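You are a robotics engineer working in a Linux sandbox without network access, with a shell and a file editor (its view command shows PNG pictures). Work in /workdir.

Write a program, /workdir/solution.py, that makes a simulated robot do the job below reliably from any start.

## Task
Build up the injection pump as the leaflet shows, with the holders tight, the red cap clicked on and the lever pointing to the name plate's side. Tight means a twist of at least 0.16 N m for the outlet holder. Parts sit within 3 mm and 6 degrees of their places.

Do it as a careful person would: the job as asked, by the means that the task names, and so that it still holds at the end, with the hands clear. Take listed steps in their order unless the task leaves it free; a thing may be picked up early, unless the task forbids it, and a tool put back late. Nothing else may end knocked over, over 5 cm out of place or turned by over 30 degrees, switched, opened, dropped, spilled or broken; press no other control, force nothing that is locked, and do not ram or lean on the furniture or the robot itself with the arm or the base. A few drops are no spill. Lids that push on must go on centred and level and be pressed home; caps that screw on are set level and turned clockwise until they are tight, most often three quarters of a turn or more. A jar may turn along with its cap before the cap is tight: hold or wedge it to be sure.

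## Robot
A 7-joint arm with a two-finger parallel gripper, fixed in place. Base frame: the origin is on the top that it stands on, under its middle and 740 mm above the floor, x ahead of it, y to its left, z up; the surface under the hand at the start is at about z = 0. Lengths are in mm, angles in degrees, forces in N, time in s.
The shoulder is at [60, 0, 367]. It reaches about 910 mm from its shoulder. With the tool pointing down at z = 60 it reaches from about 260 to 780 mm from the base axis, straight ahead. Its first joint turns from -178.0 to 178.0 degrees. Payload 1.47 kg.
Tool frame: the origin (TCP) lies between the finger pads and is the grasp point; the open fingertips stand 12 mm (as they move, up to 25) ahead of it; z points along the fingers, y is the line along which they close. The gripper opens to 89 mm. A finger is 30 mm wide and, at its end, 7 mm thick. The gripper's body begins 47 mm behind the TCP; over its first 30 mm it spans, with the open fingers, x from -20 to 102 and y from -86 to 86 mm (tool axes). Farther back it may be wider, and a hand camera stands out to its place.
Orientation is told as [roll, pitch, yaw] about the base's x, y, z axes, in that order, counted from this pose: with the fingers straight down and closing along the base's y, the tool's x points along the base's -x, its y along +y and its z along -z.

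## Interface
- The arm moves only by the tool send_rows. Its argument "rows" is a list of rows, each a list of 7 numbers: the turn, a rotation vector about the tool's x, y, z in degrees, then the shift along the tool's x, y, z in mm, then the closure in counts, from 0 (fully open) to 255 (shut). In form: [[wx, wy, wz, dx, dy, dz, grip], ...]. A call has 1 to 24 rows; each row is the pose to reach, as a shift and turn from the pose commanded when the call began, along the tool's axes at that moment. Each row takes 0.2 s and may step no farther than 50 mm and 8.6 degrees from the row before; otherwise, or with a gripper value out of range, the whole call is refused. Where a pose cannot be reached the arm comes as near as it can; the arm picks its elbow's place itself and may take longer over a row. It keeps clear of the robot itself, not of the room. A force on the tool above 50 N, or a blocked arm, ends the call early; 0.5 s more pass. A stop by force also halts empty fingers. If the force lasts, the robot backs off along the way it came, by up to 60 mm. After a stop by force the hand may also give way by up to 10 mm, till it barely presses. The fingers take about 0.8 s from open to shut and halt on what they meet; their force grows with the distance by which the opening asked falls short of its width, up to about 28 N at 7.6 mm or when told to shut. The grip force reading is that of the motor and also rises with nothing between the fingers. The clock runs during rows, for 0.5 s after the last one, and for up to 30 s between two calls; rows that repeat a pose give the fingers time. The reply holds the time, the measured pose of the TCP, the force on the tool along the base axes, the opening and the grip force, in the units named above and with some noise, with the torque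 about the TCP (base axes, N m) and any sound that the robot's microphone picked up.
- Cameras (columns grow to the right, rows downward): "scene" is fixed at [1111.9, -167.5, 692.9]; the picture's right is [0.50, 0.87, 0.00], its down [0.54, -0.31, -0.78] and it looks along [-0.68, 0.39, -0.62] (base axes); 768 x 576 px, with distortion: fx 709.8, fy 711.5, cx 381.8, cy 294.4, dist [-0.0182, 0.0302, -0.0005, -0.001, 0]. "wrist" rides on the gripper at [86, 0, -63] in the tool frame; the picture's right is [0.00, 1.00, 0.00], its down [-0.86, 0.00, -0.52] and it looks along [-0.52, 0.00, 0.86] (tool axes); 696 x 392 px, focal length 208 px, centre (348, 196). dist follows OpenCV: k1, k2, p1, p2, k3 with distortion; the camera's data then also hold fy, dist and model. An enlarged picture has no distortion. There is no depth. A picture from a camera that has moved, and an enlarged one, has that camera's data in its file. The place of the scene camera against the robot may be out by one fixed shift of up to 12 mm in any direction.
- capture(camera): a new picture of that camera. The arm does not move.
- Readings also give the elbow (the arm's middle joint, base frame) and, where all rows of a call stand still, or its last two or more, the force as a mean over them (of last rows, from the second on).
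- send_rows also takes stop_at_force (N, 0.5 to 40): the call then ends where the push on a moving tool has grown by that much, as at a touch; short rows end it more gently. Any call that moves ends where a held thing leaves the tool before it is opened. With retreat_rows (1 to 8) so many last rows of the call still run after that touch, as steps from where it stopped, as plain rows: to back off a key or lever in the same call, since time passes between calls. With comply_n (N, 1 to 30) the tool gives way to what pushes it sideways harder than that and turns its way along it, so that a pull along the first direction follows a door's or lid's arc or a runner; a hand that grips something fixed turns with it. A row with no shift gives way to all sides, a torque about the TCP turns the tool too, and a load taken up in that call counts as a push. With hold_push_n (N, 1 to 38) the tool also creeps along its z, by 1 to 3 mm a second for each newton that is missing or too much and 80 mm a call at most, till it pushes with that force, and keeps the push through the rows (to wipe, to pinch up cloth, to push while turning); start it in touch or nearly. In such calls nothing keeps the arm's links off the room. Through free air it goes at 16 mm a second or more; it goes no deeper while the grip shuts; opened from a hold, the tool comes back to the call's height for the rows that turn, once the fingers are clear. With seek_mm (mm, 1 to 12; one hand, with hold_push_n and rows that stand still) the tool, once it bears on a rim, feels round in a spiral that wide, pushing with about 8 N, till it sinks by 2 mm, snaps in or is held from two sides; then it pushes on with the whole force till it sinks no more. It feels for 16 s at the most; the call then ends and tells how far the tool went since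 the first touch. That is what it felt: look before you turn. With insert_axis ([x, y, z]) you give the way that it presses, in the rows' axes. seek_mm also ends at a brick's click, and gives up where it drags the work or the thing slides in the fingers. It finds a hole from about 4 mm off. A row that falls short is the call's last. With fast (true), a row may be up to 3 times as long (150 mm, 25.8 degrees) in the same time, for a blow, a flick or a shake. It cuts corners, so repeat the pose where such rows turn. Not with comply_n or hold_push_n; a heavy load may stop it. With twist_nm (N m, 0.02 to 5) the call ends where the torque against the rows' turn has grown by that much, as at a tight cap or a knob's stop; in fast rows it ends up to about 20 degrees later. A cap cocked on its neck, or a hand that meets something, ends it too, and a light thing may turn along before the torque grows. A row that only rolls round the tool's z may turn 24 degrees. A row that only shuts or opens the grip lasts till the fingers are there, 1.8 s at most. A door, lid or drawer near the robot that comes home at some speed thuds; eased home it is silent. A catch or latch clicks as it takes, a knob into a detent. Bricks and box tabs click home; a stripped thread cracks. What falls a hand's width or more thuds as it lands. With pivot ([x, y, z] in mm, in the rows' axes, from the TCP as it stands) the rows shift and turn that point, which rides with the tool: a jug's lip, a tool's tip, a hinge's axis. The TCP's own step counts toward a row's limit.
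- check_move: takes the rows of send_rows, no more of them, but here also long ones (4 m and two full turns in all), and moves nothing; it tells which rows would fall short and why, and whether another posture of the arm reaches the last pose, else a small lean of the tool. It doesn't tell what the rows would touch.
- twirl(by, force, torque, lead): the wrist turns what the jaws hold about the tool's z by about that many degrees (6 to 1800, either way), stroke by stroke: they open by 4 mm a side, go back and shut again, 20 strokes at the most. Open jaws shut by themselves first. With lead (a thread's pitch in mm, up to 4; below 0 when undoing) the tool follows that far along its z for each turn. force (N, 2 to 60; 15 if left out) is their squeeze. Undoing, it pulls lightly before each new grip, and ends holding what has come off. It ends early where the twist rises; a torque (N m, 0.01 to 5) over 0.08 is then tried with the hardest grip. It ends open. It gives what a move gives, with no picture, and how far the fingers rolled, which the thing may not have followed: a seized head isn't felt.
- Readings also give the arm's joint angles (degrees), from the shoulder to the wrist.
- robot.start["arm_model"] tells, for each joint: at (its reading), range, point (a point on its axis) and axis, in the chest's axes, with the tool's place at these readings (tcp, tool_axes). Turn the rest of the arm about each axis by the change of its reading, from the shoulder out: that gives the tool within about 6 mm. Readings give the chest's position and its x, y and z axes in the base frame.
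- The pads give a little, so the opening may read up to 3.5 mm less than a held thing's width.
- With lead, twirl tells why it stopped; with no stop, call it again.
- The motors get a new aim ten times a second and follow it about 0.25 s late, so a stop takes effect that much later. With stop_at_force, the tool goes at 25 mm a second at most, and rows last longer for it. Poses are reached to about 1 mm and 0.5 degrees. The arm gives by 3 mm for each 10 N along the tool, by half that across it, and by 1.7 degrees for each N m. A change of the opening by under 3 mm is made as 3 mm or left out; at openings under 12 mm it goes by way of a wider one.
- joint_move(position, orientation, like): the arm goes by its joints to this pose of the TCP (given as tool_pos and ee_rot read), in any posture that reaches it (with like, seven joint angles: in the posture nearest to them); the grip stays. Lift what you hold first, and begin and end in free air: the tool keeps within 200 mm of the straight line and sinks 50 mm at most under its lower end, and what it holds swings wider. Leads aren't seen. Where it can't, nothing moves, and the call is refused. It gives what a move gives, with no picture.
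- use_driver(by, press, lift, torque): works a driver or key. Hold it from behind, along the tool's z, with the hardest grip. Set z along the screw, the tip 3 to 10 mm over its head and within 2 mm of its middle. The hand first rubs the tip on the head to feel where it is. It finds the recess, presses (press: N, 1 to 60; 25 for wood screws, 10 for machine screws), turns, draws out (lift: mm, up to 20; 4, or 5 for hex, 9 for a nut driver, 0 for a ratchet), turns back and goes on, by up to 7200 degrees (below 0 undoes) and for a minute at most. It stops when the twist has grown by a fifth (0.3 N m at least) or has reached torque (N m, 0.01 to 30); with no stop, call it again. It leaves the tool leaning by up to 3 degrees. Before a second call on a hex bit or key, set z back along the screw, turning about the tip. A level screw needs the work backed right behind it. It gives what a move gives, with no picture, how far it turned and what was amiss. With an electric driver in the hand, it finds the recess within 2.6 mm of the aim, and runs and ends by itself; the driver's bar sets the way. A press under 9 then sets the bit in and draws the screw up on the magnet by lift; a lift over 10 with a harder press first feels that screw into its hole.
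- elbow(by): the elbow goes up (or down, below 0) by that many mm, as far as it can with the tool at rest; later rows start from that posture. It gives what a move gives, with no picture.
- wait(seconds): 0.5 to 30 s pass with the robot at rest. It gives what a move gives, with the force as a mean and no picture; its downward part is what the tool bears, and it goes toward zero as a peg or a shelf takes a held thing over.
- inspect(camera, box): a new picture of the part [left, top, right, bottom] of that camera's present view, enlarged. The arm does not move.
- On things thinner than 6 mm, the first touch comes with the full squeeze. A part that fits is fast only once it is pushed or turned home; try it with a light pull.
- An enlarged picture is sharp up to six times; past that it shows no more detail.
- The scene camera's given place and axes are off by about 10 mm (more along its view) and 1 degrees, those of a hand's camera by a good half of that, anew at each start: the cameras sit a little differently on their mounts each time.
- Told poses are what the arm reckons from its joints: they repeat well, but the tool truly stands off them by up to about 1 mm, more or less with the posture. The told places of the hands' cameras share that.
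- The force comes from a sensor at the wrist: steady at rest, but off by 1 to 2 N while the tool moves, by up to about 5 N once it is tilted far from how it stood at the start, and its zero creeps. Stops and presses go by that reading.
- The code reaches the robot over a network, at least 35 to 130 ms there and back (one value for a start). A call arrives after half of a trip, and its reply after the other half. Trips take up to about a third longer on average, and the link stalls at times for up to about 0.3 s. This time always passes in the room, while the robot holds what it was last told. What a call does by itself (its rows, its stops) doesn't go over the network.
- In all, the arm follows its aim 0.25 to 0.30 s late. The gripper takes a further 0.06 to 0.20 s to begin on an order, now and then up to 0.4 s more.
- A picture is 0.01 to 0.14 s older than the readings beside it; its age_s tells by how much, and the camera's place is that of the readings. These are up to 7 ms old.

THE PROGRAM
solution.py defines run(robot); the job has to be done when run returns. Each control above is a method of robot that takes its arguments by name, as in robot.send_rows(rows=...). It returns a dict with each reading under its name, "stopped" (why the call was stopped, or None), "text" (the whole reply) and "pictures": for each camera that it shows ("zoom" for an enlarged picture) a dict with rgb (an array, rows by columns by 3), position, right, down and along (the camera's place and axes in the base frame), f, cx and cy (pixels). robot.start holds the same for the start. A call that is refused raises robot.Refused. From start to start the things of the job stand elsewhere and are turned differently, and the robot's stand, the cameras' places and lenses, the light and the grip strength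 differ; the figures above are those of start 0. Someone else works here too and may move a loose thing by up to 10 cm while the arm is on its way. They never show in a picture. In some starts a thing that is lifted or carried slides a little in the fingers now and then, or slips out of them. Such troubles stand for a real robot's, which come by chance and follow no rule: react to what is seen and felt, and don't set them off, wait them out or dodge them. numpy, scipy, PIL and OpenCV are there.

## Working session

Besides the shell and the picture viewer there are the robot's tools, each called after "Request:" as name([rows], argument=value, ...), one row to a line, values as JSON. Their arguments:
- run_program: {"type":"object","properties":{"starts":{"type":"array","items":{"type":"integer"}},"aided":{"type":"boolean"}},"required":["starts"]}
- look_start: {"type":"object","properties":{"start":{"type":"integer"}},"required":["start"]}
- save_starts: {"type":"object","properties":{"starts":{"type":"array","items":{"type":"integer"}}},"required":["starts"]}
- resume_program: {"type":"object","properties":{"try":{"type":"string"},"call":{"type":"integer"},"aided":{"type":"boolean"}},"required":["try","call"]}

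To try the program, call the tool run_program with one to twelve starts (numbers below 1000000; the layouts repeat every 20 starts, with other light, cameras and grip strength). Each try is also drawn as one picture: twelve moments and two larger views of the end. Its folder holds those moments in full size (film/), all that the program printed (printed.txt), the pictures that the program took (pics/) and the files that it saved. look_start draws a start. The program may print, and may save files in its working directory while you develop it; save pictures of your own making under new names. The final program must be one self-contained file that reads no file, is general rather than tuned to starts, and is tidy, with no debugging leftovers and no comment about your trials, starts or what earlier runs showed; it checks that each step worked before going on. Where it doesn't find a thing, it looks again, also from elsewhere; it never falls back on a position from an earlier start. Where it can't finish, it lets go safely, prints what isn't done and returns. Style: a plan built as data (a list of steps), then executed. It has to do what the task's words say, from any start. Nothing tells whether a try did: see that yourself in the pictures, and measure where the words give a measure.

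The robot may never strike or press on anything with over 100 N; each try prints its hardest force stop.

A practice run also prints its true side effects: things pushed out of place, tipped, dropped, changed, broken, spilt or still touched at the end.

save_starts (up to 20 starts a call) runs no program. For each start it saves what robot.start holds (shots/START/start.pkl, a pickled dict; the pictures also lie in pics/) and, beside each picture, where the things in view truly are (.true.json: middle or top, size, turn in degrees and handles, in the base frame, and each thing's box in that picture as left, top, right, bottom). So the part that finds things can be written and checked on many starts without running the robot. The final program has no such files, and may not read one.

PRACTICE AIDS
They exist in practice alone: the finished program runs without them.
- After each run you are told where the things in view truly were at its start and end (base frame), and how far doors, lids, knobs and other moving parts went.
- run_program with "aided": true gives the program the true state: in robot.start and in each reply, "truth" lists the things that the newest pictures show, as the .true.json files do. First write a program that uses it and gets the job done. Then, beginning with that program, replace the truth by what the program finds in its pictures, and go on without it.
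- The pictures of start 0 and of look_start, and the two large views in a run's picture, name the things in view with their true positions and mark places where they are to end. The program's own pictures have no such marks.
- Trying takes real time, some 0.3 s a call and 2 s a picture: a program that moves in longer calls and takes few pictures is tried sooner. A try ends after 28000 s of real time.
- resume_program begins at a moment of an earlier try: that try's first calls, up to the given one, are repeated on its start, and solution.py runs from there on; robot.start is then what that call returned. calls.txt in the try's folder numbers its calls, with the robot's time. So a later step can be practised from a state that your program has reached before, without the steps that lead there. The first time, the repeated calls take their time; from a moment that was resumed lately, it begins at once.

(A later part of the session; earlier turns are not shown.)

Request:
run_program(starts=[446,449,450,451,452,453,454,455,456,459,460,463])

```text
start 446: the program ran to its end; ended at 1390 s after 601 calls; force stops 0; side effects: none; picture: runs/049_start446/film.png
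truly, at the start (base frame, mm): pumping element middle [642.0, -51.0, 26.0], turned 165.0 degrees; delivery valve middle [601.0, -173.0, 53.0], turned -47.0 degrees; delivery spring middle [564.0, -206.0, 57.0], turned -47.0 degrees; pumping element middle [471.0, -206.0, 26.0], turned 109.0 degrees; delivery valve middle [635.0, -209.0, 53.0], turned -47.0 degrees; delivery spring middle [598.0, -243.0, 57.0], turned -47.0 degrees; pumping element middle [796.0, -109.0, 26.0], turned 49.0 degrees; delivery valve middle [669.0, -246.0, 53.0], turned -47.0 degrees; delivery spring middle [632.0, -280.0, 57.0], turned -47.0 degrees; dipstick middle [563.0, -91.0, 8.0], turned 139.0 degrees; speed lever middle [305.0, -11.0, 8.0], turned -17.0 degrees; outlet holder middle [321.0, -245.0, 17.0], turned -153.0 degrees; outlet holder middle [439.0, -328.0, 17.0], turned -180.0 degrees; outlet holder middle [415.0, -88.0, 17.0], turned -170.0 degrees; breather cap middle [354.0, -45.0, 10.0], turned -121.0 degrees; leaflet middle [616.0, 173.0, 133.0], turned -43.0 degrees
truly, at the end (base frame, mm): dipstick middle [356.0, 104.0, 60.0], turned 27.0 degrees; speed lever middle [498.0, -94.0, 79.0], turned -42.0 degrees; outlet holder middle [476.0, -16.0, 133.0], turned -103.0 degrees; outlet holder middle [435.0, 25.0, 133.0], turned -116.0 degrees; outlet holder middle [394.0, 66.0, 133.0], turned -178.0 degrees; breather cap middle [540.0, -52.0, 81.0], turned 0.0 degrees; leaflet middle [616.0, 173.0, 133.0], turned -43.0 degrees; pump parts block middle [617.0, -226.0, 27.0], turned -47.0 degrees; pump nut middle [216.0, 209.0, 90.0], turned -45.0 degrees
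The pump is built up.

start 449: the program ran to its end; ended at 1389 s after 603 calls; force stops 0; side effects: none; picture: runs/049_start449/film.png
truly, at the start (base frame, mm): pumping element middle [411.0, -65.0, 26.0], turned 116.0 degrees; delivery valve middle [609.0, -210.0, 53.0], turned -45.0 degrees; delivery spring middle [574.0, -245.0, 57.0], turned -45.0 degrees; pumping element middle [785.0, -174.0, 26.0], turned -83.0 degrees; delivery valve middle [645.0, -245.0, 53.0], turned -45.0 degrees; delivery spring middle [609.0, -280.0, 57.0], turned -45.0 degrees; pumping element middle [514.0, -233.0, 26.0], turned 30.0 degrees; delivery valve middle [680.0, -280.0, 53.0], turned -45.0 degrees; delivery spring middle [645.0, -315.0, 57.0], turned -45.0 degrees; dipstick middle [382.0, -180.0, 8.0], turned -17.0 degrees; speed lever middle [436.0, -334.0, 8.0], turned -116.0 degrees; outlet holder middle [312.0, -103.0, 17.0], turned -162.0 degrees; outlet holder middle [264.0, 31.0, 17.0], turned -50.0 degrees; outlet holder middle [412.0, -255.0, 17.0], turned 55.0 degrees; breather cap middle [606.0, -93.0, 10.0], turned -25.0 degrees; pump parts block middle [627.0, -263.0, 27.0], turned -45.0 degrees
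truly, at the end (base frame, mm): dipstick middle [356.0, 104.0, 60.0], turned 4.0 degrees; speed lever middle [497.0, -93.0, 79.0], turned -46.0 degrees; outlet holder middle [435.0, 25.0, 133.0], turned -118.0 degrees; outlet holder middle [476.0, -16.0, 133.0], turned -110.0 degrees; outlet holder middle [394.0, 66.0, 133.0], turned 60.0 degrees; breather cap middle [540.0, -52.0, 81.0], turned 37.0 degrees; leaflet middle [679.0, 139.0, 133.0], turned -46.0 degrees; pump parts block middle [627.0, -263.0, 27.0], turned -45.0 degrees; pump nut middle [216.0, 209.0, 90.0], turned -45.0 degrees
The pump is built up.

start 450: the program ran to its end; ended at 1458 s after 654 calls; force stops 0; side effects: none; picture: runs/049_start450/film.png
truly, at the start (base frame, mm): pumping element middle [254.0, 526.0, 26.0], turned -141.0 degrees; delivery valve middle [219.0, 669.0, 53.0], turned 49.0 degrees; delivery spring middle [257.0, 637.0, 57.0], turned 49.0 degrees; pumping element middle [305.0, 346.0, 26.0], turned -101.0 degrees; delivery valve middle [252.0, 707.0, 53.0], turned 49.0 degrees; delivery spring middle [290.0, 675.0, 57.0], turned 49.0 degrees; pumping element middle [141.0, 650.0, 26.0], turned -157.0 degrees; delivery valve middle [284.0, 745.0, 53.0], turned 49.0 degrees; delivery spring middle [322.0, 713.0, 57.0], turned 49.0 degrees; dipstick middle [362.0, 732.0, 8.0], turned 58.0 degrees; speed lever middle [221.0, 431.0, 8.0], turned -50.0 degrees; outlet holder middle [72.0, 366.0, 17.0], turned 64.0 degrees; outlet holder middle [179.0, 305.0, 17.0], turned 111.0 degrees; outlet holder middle [431.0, 526.0, 17.0], turned 39.0 degrees; breather cap middle [-127.0, 326.0, 10.0], turned 150.0 degrees; leaflet middle [-120.0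, 685.0, 133.0], turned 54.0 degrees
truly, at the end (base frame, mm): dipstick middle [-69.0, 391.0, 60.0], turned -162.0 degrees; speed lever middle [129.0, 533.0, 79.0], turned 46.0 degrees; outlet holder middle [-30.0, 429.0, 133.0], turned -43.0 degrees; outlet holder middle [11.0, 470.0, 133.0], turned -29.0 degrees; outlet holder middle [52.0, 511.0, 133.0], turned -164.0 degrees; breather cap middle [87.0, 575.0, 81.0], turned 31.0 degrees; pump parts block middle [246.0, 663.0, 27.0], turned 48.0 degrees; leaflet middle [-120.0, 685.0, 133.0], turned 54.0 degrees; pump nut middle [-173.0, 251.0, 90.0], turned 45.0 degrees; pump end plate middle [-216.0, 209.0, 81.0], turned 45.0 degrees
outlet holder 3: the arm was stopped on its way: the held thing left the tool; the commanded pose is now the measured one
The pump is built up.

start 451: the program ran to its end; ended at 1512 s after 687 calls; force stops 0; side effects: none; picture: runs/049_start451/film.png
truly, at the start (base frame, mm): pumping element middle [205.0, 165.0, 26.0], turned -1.0 degrees; delivery valve middle [518.0, 335.0, 53.0], turned 6.0 degrees; delivery spring middle [523.0, 285.0, 57.0], turned 6.0 degrees; pumping element middle [386.0, 221.0, 26.0], turned -57.0 degrees; delivery valve middle [568.0, 340.0, 53.0], turned 6.0 degrees; delivery spring middle [573.0, 291.0, 57.0], turned 6.0 degrees; pumping element middle [695.0, 320.0, 26.0], turned 178.0 degrees; delivery valve middle [617.0, 346.0, 53.0], turned 6.0 degrees; delivery spring middle [623.0, 296.0, 57.0], turned 6.0 degrees; dipstick middle [557.0, 140.0, 8.0], turned 159.0 degrees; speed lever middle [496.0, 61.0, 8.0], turned 165.0 degrees; outlet holder middle [410.0, 98.0, 17.0], turned 39.0 degrees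; outlet holder middle [201.0, 76.0, 17.0], turned 168.0 degrees; outlet holder middle [167.0, 250.0, 17.0], turned 158.0 degrees; breather cap middle [298.0, 195.0, 10.0], turned -1.0 degrees; leaflet middle [432.0, 560.0, 133.0], turned -8.0 degrees
truly, at the end (base frame, mm): dipstick middle [178.0, 325.0, 60.0], turned 72.0 degrees; speed lever middle [418.0, 285.0, 79.0], turned 1.0 degrees; outlet holder middle [232.0, 325.0, 133.0], turned 107.0 degrees; outlet holder middle [290.0, 325.0, 133.0], turned -120.0 degrees; outlet holder middle [348.0, 325.0, 133.0], turned -36.0 degrees; breather cap middle [418.0, 345.0, 81.0], turned 119.0 degrees; leaflet middle [432.0, 560.0, 133.0], turned -8.0 degrees; pump parts block middle [570.0, 316.0, 27.0], turned 6.0 degrees; pump nut middle [5.0, 300.0, 90.0], turned 0.0 degrees
pumping element 3: the part did not come up with the hand
dipstick: the part cannot be put in place as it is held
The pump is built up.

start 452: the program ran to its end; ended at 1344 s after 594 calls; force stops 0; side effects: none; picture: runs/049_start452/film.png
truly, at the start (base frame, mm): pumping element middle [701.0, 344.0, 26.0], turned -11.0 degrees; delivery valve middle [540.0, 325.0, 53.0], turned 0.0 degrees; delivery spring middle [540.0, 275.0, 57.0], turned 0.0 degrees; pumping element middle [403.0, 172.0, 26.0], turned -121.0 degrees; delivery valve middle [590.0, 325.0, 53.0], turned 0.0 degrees; delivery spring middle [590.0, 275.0, 57.0], turned 0.0 degrees; pumping element middle [622.0, 119.0, 26.0], turned -130.0 degrees; delivery valve middle [640.0, 325.0, 53.0], turned 0.0 degrees; delivery spring middle [640.0, 275.0, 57.0], turned 0.0 degrees; dipstick middle [696.0, 398.0, 8.0], turned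 33.0 degrees; speed lever middle [475.0, 193.0, 8.0], turned -5.0 degrees; outlet holder middle [180.0, 92.0, 17.0], turned -49.0 degrees; outlet holder middle [306.0, 112.0, 17.0], turned -31.0 degrees; outlet holder middle [250.0, 201.0, 17.0], turned -155.0 degrees; breather cap middle [478.0, 372.0, 10.0], turned 128.0 degrees
truly, at the end (base frame, mm): dipstick middle [178.0, 325.0, 60.0], turned 50.0 degrees; speed lever middle [418.0, 285.0, 79.0], turned -1.0 degrees; outlet holder middle [348.0, 325.0, 133.0], turned -27.0 degrees; outlet holder middle [232.0, 325.0, 133.0], turned -81.0 degrees; outlet holder middle [290.0, 325.0, 133.0], turned -89.0 degrees; breather cap middle [418.0, 345.0, 81.0], turned -174.0 degrees; leaflet middle [315.0, 558.0, 133.0], turned 3.0 degrees; pump parts block middle [590.0, 300.0, 27.0], turned 0.0 degrees; pump nut middle [5.0, 300.0, 90.0], turned 0.0 degrees; pump end plate middle [-55.0, 300.0, 81.0], turned 0.0 degrees
The pump is built up.

start 453: the program ran to its end; ended at 1341 s after 595 calls; force stops 0; side effects: none; picture: runs/049_start453/film.png
truly, at the start (base frame, mm): pumping element middle [388.0, 46.0, 26.0], turned -118.0 degrees; delivery valve middle [540.0, 275.0, 53.0], turned 0.0 degrees; delivery spring middle [540.0, 225.0, 57.0], turned 0.0 degrees; pumping element middle [488.0, 310.0, 26.0], turned 167.0 degrees; delivery valve middle [590.0, 275.0, 53.0], turned 0.0 degrees; delivery spring middle [590.0, 225.0, 57.0], turned 0.0 degrees; pumping element middle [646.0, 460.0, 26.0], turned -46.0 degrees; delivery valve middle [640.0, 275.0, 53.0], turned 0.0 degrees; delivery spring middle [640.0, 225.0, 57.0], turned 0.0 degrees; dipstick middle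 [709.0, 329.0, 8.0], turned -176.0 degrees; speed lever middle [309.0, 94.0, 8.0], turned 174.0 degrees; outlet holder middle [408.0, 148.0, 17.0], turned -153.0 degrees; outlet holder middle [239.0, 91.0, 17.0], turned -85.0 degrees; outlet holder middle [562.0, 78.0, 17.0], turned -162.0 degrees; breather cap middle [353.0, 351.0, 10.0], turned 177.0 degrees; leaflet middle [373.0, 514.0, 133.0], turned 6.0 degrees
truly, at the end (base frame, mm): dipstick middle [178.0, 275.0, 60.0], turned 70.0 degrees; speed lever middle [418.0, 235.0, 79.0], turned 0.0 degrees; outlet holder middle [232.0, 275.0, 133.0], turned 160.0 degrees; outlet holder middle [348.0, 275.0, 133.0], turned -45.0 degrees; outlet holder middle [290.0, 275.0, 133.0], turned -75.0 degrees; breather cap middle [418.0, 295.0, 81.0], turned 131.0 degrees; leaflet middle [373.0, 514.0, 133.0], turned 6.0 degrees; pump parts block middle [590.0, 249.0, 27.0], turned 0.0 degrees; pump nut middle [5.0, 250.0, 90.0], turned 0.0 degrees
The pump is built up.

start 454: the program ran to its end; ended at 1367 s after 595 calls; force stops 0; side effects: none; picture: runs/049_start454/film.png
truly, at the start (base frame, mm): pumping element middle [498.0, 219.0, 26.0], turned -65.0 degrees; delivery valve middle [616.0, 342.0, 53.0], turned -5.0 degrees; delivery spring middle [612.0, 292.0, 57.0], turned -5.0 degrees; pumping element middle [778.0, 293.0, 26.0], turned -96.0 degrees; delivery valve middle [666.0, 337.0, 53.0], turned -5.0 degrees; delivery spring middle [661.0, 287.0, 57.0], turned -5.0 degrees; pumping element middle [678.0, 56.0, 26.0], turned -62.0 degrees; delivery valve middle [716.0, 333.0, 53.0], turned -5.0 degrees; delivery spring middle [711.0, 283.0, 57.0], turned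 -5.0 degrees; dipstick middle [588.0, 206.0, 8.0], turned -82.0 degrees; speed lever middle [343.0, 227.0, 8.0], turned -115.0 degrees; outlet holder middle [481.0, 128.0, 17.0], turned -88.0 degrees; outlet holder middle [317.0, 154.0, 17.0], turned -18.0 degrees; outlet holder middle [596.0, 39.0, 17.0], turned 83.0 degrees; breather cap middle [437.0, 212.0, 10.0], turned 132.0 degrees
truly, at the end (base frame, mm): dipstick middle [278.0, 325.0, 60.0], turned 49.0 degrees; speed lever middle [518.0, 285.0, 79.0], turned 0.0 degrees; outlet holder middle [332.0, 325.0, 133.0], turned -90.0 degrees; outlet holder middle [448.0, 325.0, 133.0], turned -58.0 degrees; outlet holder middle [390.0, 325.0, 133.0], turned -73.0 degrees; breather cap middle [518.0, 345.0, 81.0], turned 102.0 degrees; pump parts block middle [664.0, 312.0, 27.0], turned -5.0 degrees; leaflet middle [424.0, 561.0, 133.0], turned -4.0 degrees; pump nut middle [105.0, 300.0, 90.0], turned 0.0 degrees
The pump is built up.

start 455: the program ran to its end; ended at 1376 s after 600 calls; force stops 0; side effects: none; picture: runs/049_start455/film.png
truly, at the start (base frame, mm): pumping element middle [242.0, -451.0, 26.0], turned -126.0 degrees; delivery valve middle [325.0, -590.0, 53.0], turned -90.0 degrees; delivery spring middle [275.0, -590.0, 57.0], turned -90.0 degrees; pumping element middle [288.0, -531.0, 26.0], turned -100.0 degrees; delivery valve middle [325.0, -640.0, 53.0], turned -90.0 degrees; delivery spring middle [275.0, -640.0, 57.0], turned -90.0 degrees; pumping element middle [471.0, -722.0, 26.0], turned 85.0 degrees; delivery valve middle [325.0, -690.0, 53.0], turned -90.0 degrees; delivery spring middle [275.0, -690.0, 57.0], turned -90.0 degrees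; dipstick middle [161.0, -701.0, 8.0], turned -115.0 degrees; speed lever middle [162.0, -629.0, 8.0], turned 5.0 degrees; outlet holder middle [224.0, -241.0, 17.0], turned -138.0 degrees; outlet holder middle [152.0, -249.0, 17.0], turned 36.0 degrees; outlet holder middle [169.0, -393.0, 17.0], turned 133.0 degrees; breather cap middle [110.0, -562.0, 10.0], turned 7.0 degrees; leaflet middle [549.0, -449.0, 133.0], turned -86.0 degrees
truly, at the end (base frame, mm): dipstick middle [325.0, -227.0, 60.0], turned -18.0 degrees; speed lever middle [286.0, -468.0, 79.0], turned -91.0 degrees; outlet holder middle [325.0, -340.0, 133.0], turned -163.0 degrees; outlet holder middle [325.0, -398.0, 133.0], turned -143.0 degrees; outlet holder middle [325.0, -282.0, 133.0], turned 165.0 degrees; breather cap middle [345.0, -468.0, 81.0], turned 157.0 degrees; leaflet middle [549.0, -449.0, 133.0], turned -86.0 degrees; pump parts block middle [300.0, -640.0, 27.0], turned -90.0 degrees; pump nut middle [300.0, -55.0, 90.0], turned -90.0 degrees
lever: the part is not in the hand
The pump is built up.

start 456: the program ran to its end; ended at 1427 s after 669 calls; force stops 0; side effects: none; picture: runs/049_start456/film.png
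truly, at the start (base frame, mm): pumping element middle [698.0, 313.0, 26.0], turned 73.0 degrees; delivery valve middle [540.0, 325.0, 53.0], turned 0.0 degrees; delivery spring middle [540.0, 275.0, 57.0], turned 0.0 degrees; pumping element middle [502.0, 426.0, 26.0], turned 154.0 degrees; delivery valve middle [590.0, 325.0, 53.0], turned 0.0 degrees; delivery spring middle [590.0, 275.0, 57.0], turned 0.0 degrees; pumping element middle [294.0, 415.0, 26.0], turned 167.0 degrees; delivery valve middle [640.0, 325.0, 53.0], turned 0.0 degrees; delivery spring middle [640.0, 275.0, 57.0], turned 0.0 degrees; dipstick middle [656.0, 456.0, 8.0], turned -124.0 degrees; speed lever middle [434.0, 92.0, 8.0], turned -82.0 degrees; outlet holder middle [242.0, 72.0, 17.0], turned -27.0 degrees; outlet holder middle [303.0, 194.0, 17.0], turned 117.0 degrees; outlet holder middle [516.0, 45.0, 17.0], turned 179.0 degrees; breather cap middle [378.0, 215.0, 10.0], turned -34.0 degrees; leaflet middle [374.0, 588.0, 133.0], turned -3.0 degrees
truly, at the end (base frame, mm): dipstick middle [178.0, 325.0, 60.0], turned 73.0 degrees; speed lever middle [418.0, 285.0, 79.0], turned 1.0 degrees; outlet holder middle [348.0, 325.0, 133.0], turned -29.0 degrees; outlet holder middle [290.0, 325.0, 133.0], turned -73.0 degrees; outlet holder middle [232.0, 325.0, 133.0], turned -89.0 degrees; breather cap middle [418.0, 345.0, 81.0], turned 25.0 degrees; pump parts block middle [590.0, 300.0, 27.0], turned 0.0 degrees; leaflet middle [374.0, 588.0, 133.0], turned -3.0 degrees; pump nut middle [5.0, 300.0, 90.0], turned 0.0 degrees
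red cap: the part is not in the hand
The pump is built up.

start 459: the program ran to its end; ended at 1601 s after 665 calls; force stops 0; side effects: none; picture: runs/049_start459/film.png
truly, at the start (base frame, mm): pumping element middle [334.0, 458.0, 26.0], turned 57.0 degrees; delivery valve middle [178.0, 673.0, 53.0], turned 41.0 degrees; delivery spring middle [211.0, 635.0, 57.0], turned 41.0 degrees; pumping element middle [361.0, 585.0, 26.0], turned 109.0 degrees; delivery valve middle [216.0, 705.0, 53.0], turned 41.0 degrees; delivery spring middle [248.0, 668.0, 57.0], turned 41.0 degrees; pumping element middle [293.0, 791.0, 26.0], turned -144.0 degrees; delivery valve middle [254.0, 738.0, 53.0], turned 41.0 degrees; delivery spring middle [286.0, 700.0, 57.0], turned 41.0 degrees; dipstick middle [61.0, 331.0, 9.0], turned -18.0 degrees; speed lever middle [126.0, 388.0, 8.0], turned 22.0 degrees; outlet holder middle [145.0, 590.0, 17.0], turned -30.0 degrees; outlet holder middle [4.0, 282.0, 17.0], turned 28.0 degrees; outlet holder middle [18.0, 587.0, 17.0], turned 30.0 degrees; breather cap middle [176.0, 427.0, 10.0], turned -2.0 degrees; pump nut middle [-173.0, 251.0, 90.0], turned 45.0 degrees
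truly, at the end (base frame, mm): dipstick middle [-69.0, 391.0, 60.0], turned 36.0 degrees; speed lever middle [129.0, 533.0, 79.0], turned 45.0 degrees; outlet holder middle [52.0, 511.0, 133.0], turned -5.0 degrees; outlet holder middle [-30.0, 429.0, 133.0], turned 136.0 degrees; outlet holder middle [11.0, 470.0, 133.0], turned -5.0 degrees; breather cap middle [87.0, 575.0, 81.0], turned 134.0 degrees; pump parts block middle [232.0, 687.0, 27.0], turned 41.0 degrees; leaflet middle [-108.0, 723.0, 133.0], turned 48.0 degrees; pump nut middle [-173.0, 251.0, 90.0], turned 45.0 degrees; pump end plate middle [-216.0, 209.0, 81.0], turned 45.0 degrees
The pump is built up.

start 460: the program ran to its end; ended at 1415 s after 624 calls; force stops 0; side effects: none; picture: runs/049_start460/film.png
truly, at the start (base frame, mm): pumping element middle [610.0, 71.0, 26.0], turned 35.0 degrees; delivery valve middle [590.0, 325.0, 53.0], turned 0.0 degrees; delivery spring middle [590.0, 275.0, 57.0], turned 0.0 degrees; pumping element middle [754.0, 206.0, 26.0], turned 20.0 degrees; delivery valve middle [640.0, 325.0, 53.0], turned 0.0 degrees; delivery spring middle [640.0, 275.0, 57.0], turned 0.0 degrees; pumping element middle [441.0, 223.0, 26.0], turned -107.0 degrees; delivery valve middle [690.0, 325.0, 53.0], turned 0.0 degrees; delivery spring middle [690.0, 275.0, 57.0], turned 0.0 degrees; dipstick middle [751.0, 393.0, 8.0], turned -147.0 degrees; speed lever middle [194.0, 123.0, 8.0], turned 140.0 degrees; outlet holder middle [407.0, 44.0, 17.0], turned 89.0 degrees; outlet holder middle [311.0, 201.0, 17.0], turned 50.0 degrees; outlet holder middle [518.0, 408.0, 17.0], turned 94.0 degrees; breather cap middle [443.0, 427.0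, 10.0], turned -33.0 degrees
truly, at the end (base frame, mm): dipstick middle [228.0, 325.0, 60.0], turned 157.0 degrees; speed lever middle [468.0, 285.0, 79.0], turned 0.0 degrees; outlet holder middle [282.0, 325.0, 133.0], turned 155.0 degrees; outlet holder middle [340.0, 325.0, 133.0], turned -75.0 degrees; outlet holder middle [398.0, 325.0, 133.0], turned -44.0 degrees; breather cap middle [468.0, 345.0, 81.0], turned -106.0 degrees; pump parts block middle [640.0, 300.0, 27.0], turned 0.0 degrees; leaflet middle [357.0, 597.0, 133.0], turned 3.0 degrees; pump nut middle [55.0, 300.0, 90.0], turned 0.0 degrees
dipstick: the part did not come up with the hand
The pump is built up.

start 463: the program ran to its end; ended at 1429 s after 619 calls; force stops 0; side effects: none; picture: runs/049_start463/film.png
truly, at the start (base frame, mm): pumping element middle [239.0, -363.0, 10.0], turned -89.0 degrees; delivery valve middle [330.0, -615.0, 53.0], turned -90.0 degrees; delivery spring middle [280.0, -615.0, 57.0], turned -90.0 degrees; pumping element middle [433.0, -745.0, 26.0], turned -93.0 degrees; delivery valve middle [331.0, -665.0, 53.0], turned -90.0 degrees; delivery spring middle [281.0, -665.0, 57.0], turned -90.0 degrees; pumping element middle [395.0, -533.0, 26.0], turned 38.0 degrees; delivery valve middle [331.0, -715.0, 53.0], turned -90.0 degrees; delivery spring middle [281.0, -715.0, 57.0], turned -90.0 degrees; dipstick middle [273.0, -551.0, 8.0], turned -89.0 degrees; speed lever middle [150.0, -351.0, 8.0], turned 80.0 degrees; outlet holder middle [153.0, -452.0, 17.0], turned -73.0 degrees; outlet holder middle [49.0, -253.0, 17.0], turned 177.0 degrees; outlet holder middle [57.0, -574.0, 17.0], turned -90.0 degrees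; breather cap middle [221.0, -223.0, 10.0], turned 177.0 degrees; pump nut middle [300.0, -55.0, 90.0], turned -90.0 degrees
truly, at the end (base frame, mm): dipstick middle [325.0, -228.0, 60.0], turned -40.0 degrees; speed lever middle [286.0, -469.0, 79.0], turned -88.0 degrees; outlet holder middle [325.0, -282.0, 133.0], turned 15.0 degrees; outlet holder middle [325.0, -398.0, 133.0], turned -141.0 degrees; outlet holder middle [325.0, -340.0, 133.0], turned -164.0 degrees; breather cap middle [345.0, -468.0, 81.0], turned 140.0 degrees; leaflet middle [555.0, -483.0, 133.0], turned -94.0 degrees; pump parts block middle [306.0, -665.0, 27.0], turned -90.0 degrees; pump nut middle [300.0, -55.0, 90.0], turned -90.0 degrees
The pump is built up.
```

```bash
cd /workdir && md5sum solution.py final_049.py; ls runs/049_start450; head -5 runs/049_start450/calls.txt | cut -c1-220; grep -n twirl runs/049_start450/calls.txt | cut -c1-260; for d in runs/049_start*; do echo "$d twirl=$(grep -c twirl $d/calls.txt) torque=$(grep -c 'torque asked' $d/calls.txt) snap=$(grep -c -i snap $d/calls.txt) | $(tr '\n' ';' < $d/printed.txt | cut -c1-160)"; done
```

```text
e72912abeaa047e14b3cef5b7a4b9559  solution.py
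e72912abeaa047e14b3cef5b7a4b9559  final_049.py
calls.txt
film
film.png
pics
printed.txt
solution.py
1 0.1 s capture
2 1.6 s joint_move
3 2.7 s wait
4 2.7 s inspect
5 5.3 s joint_move
356:356 677.4 s twirl
357:357 722.4 s twirl
396:396 855.6 s twirl
397:397 901.3 s twirl
458:458 1078.1 s twirl
459:459 1123.8 s twirl
runs/049_start446 twirl=6 torque=0 snap=0 | The pump is built up.;
runs/049_start449 twirl=6 torque=0 snap=0 | The pump is built up.;
runs/049_start450 twirl=6 torque=0 snap=0 | outlet holder 3: the arm was stopped on its way: the held thing left the tool; the commanded pose is now the measured one;The pump is built up.;
runs/049_start451 twirl=6 torque=0 snap=0 | pumping element 3: the part did not come up with the hand;dipstick: the part cannot be put in place as it is held;The pump is built up.;
runs/049_start452 twirl=6 torque=0 snap=0 | The pump is built up.;
runs/049_start453 twirl=6 torque=0 snap=0 | The pump is built up.;
runs/049_start454 twirl=6 torque=0 snap=0 | The pump is built up.;
runs/049_start455 twirl=6 torque=0 snap=0 | lever: the part is not in the hand;The pump is built up.;
runs/049_start456 twirl=6 torque=0 snap=0 | red cap: the part is not in the hand;The pump is built up.;
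runs/049_start459 twirl=6 torque=0 snap=0 | The pump is built up.;
runs/049_start460 twirl=6 torque=0 snap=0 | dipstick: the part did not come up with the hand;The pump is built up.;
runs/049_start463 twirl=6 torque=0 snap=0 | The pump is built up.;
```

View /workdir/runs/049_start450/film.png

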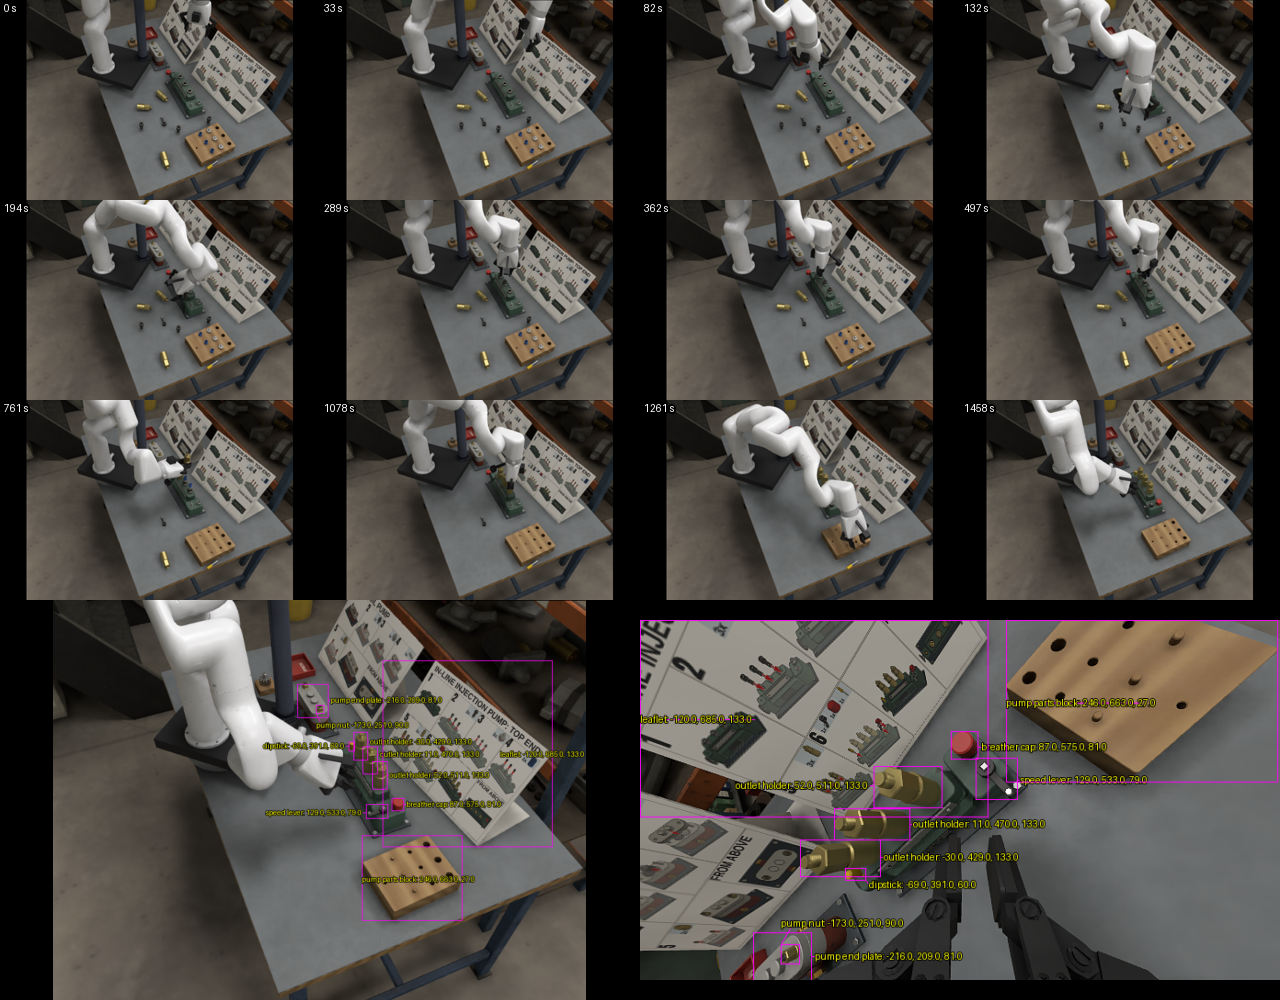

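View /workdir/runs/049_start451/film.png

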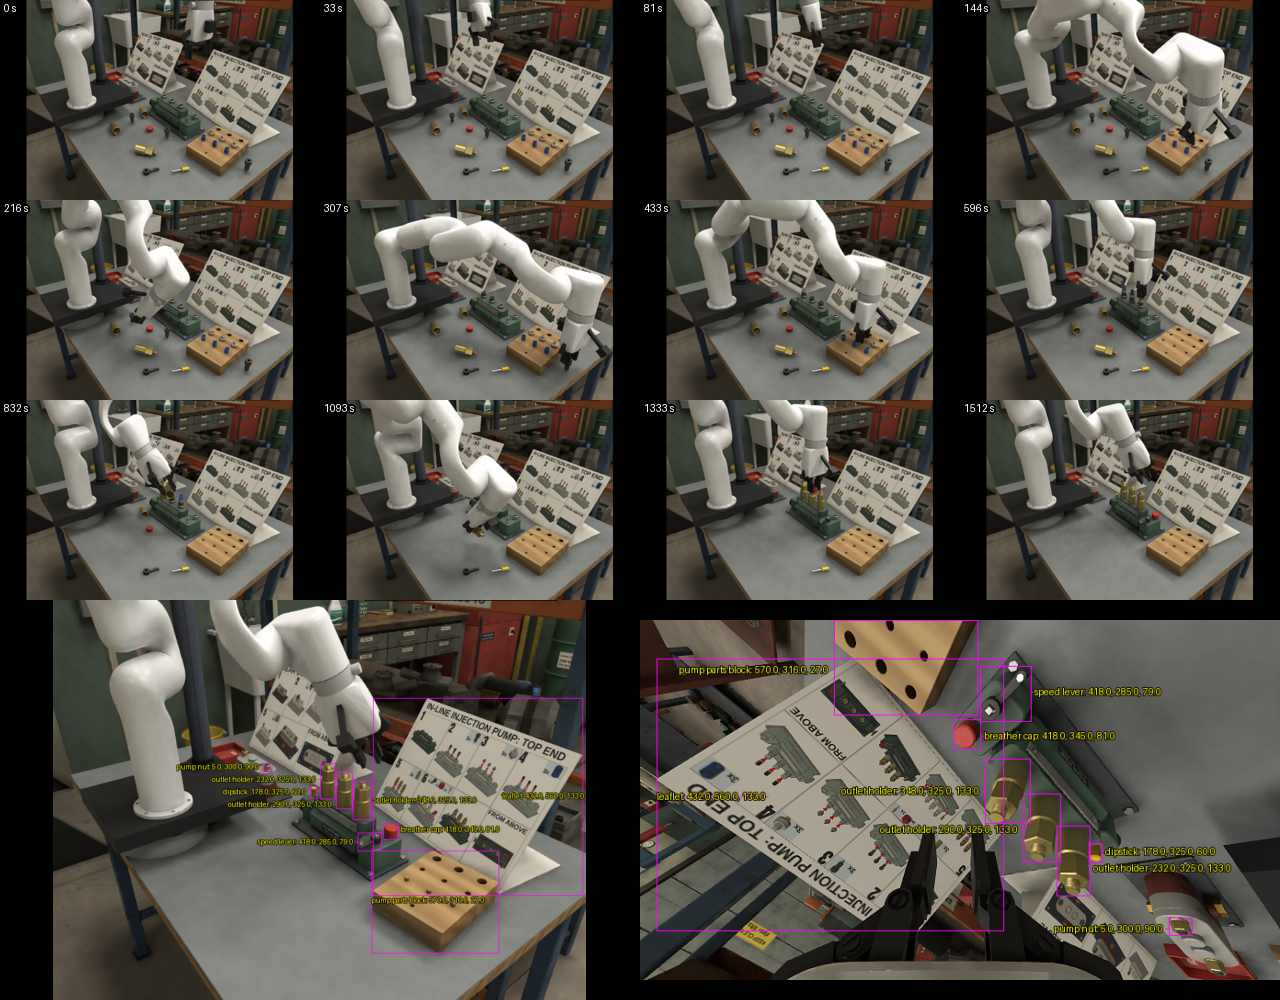

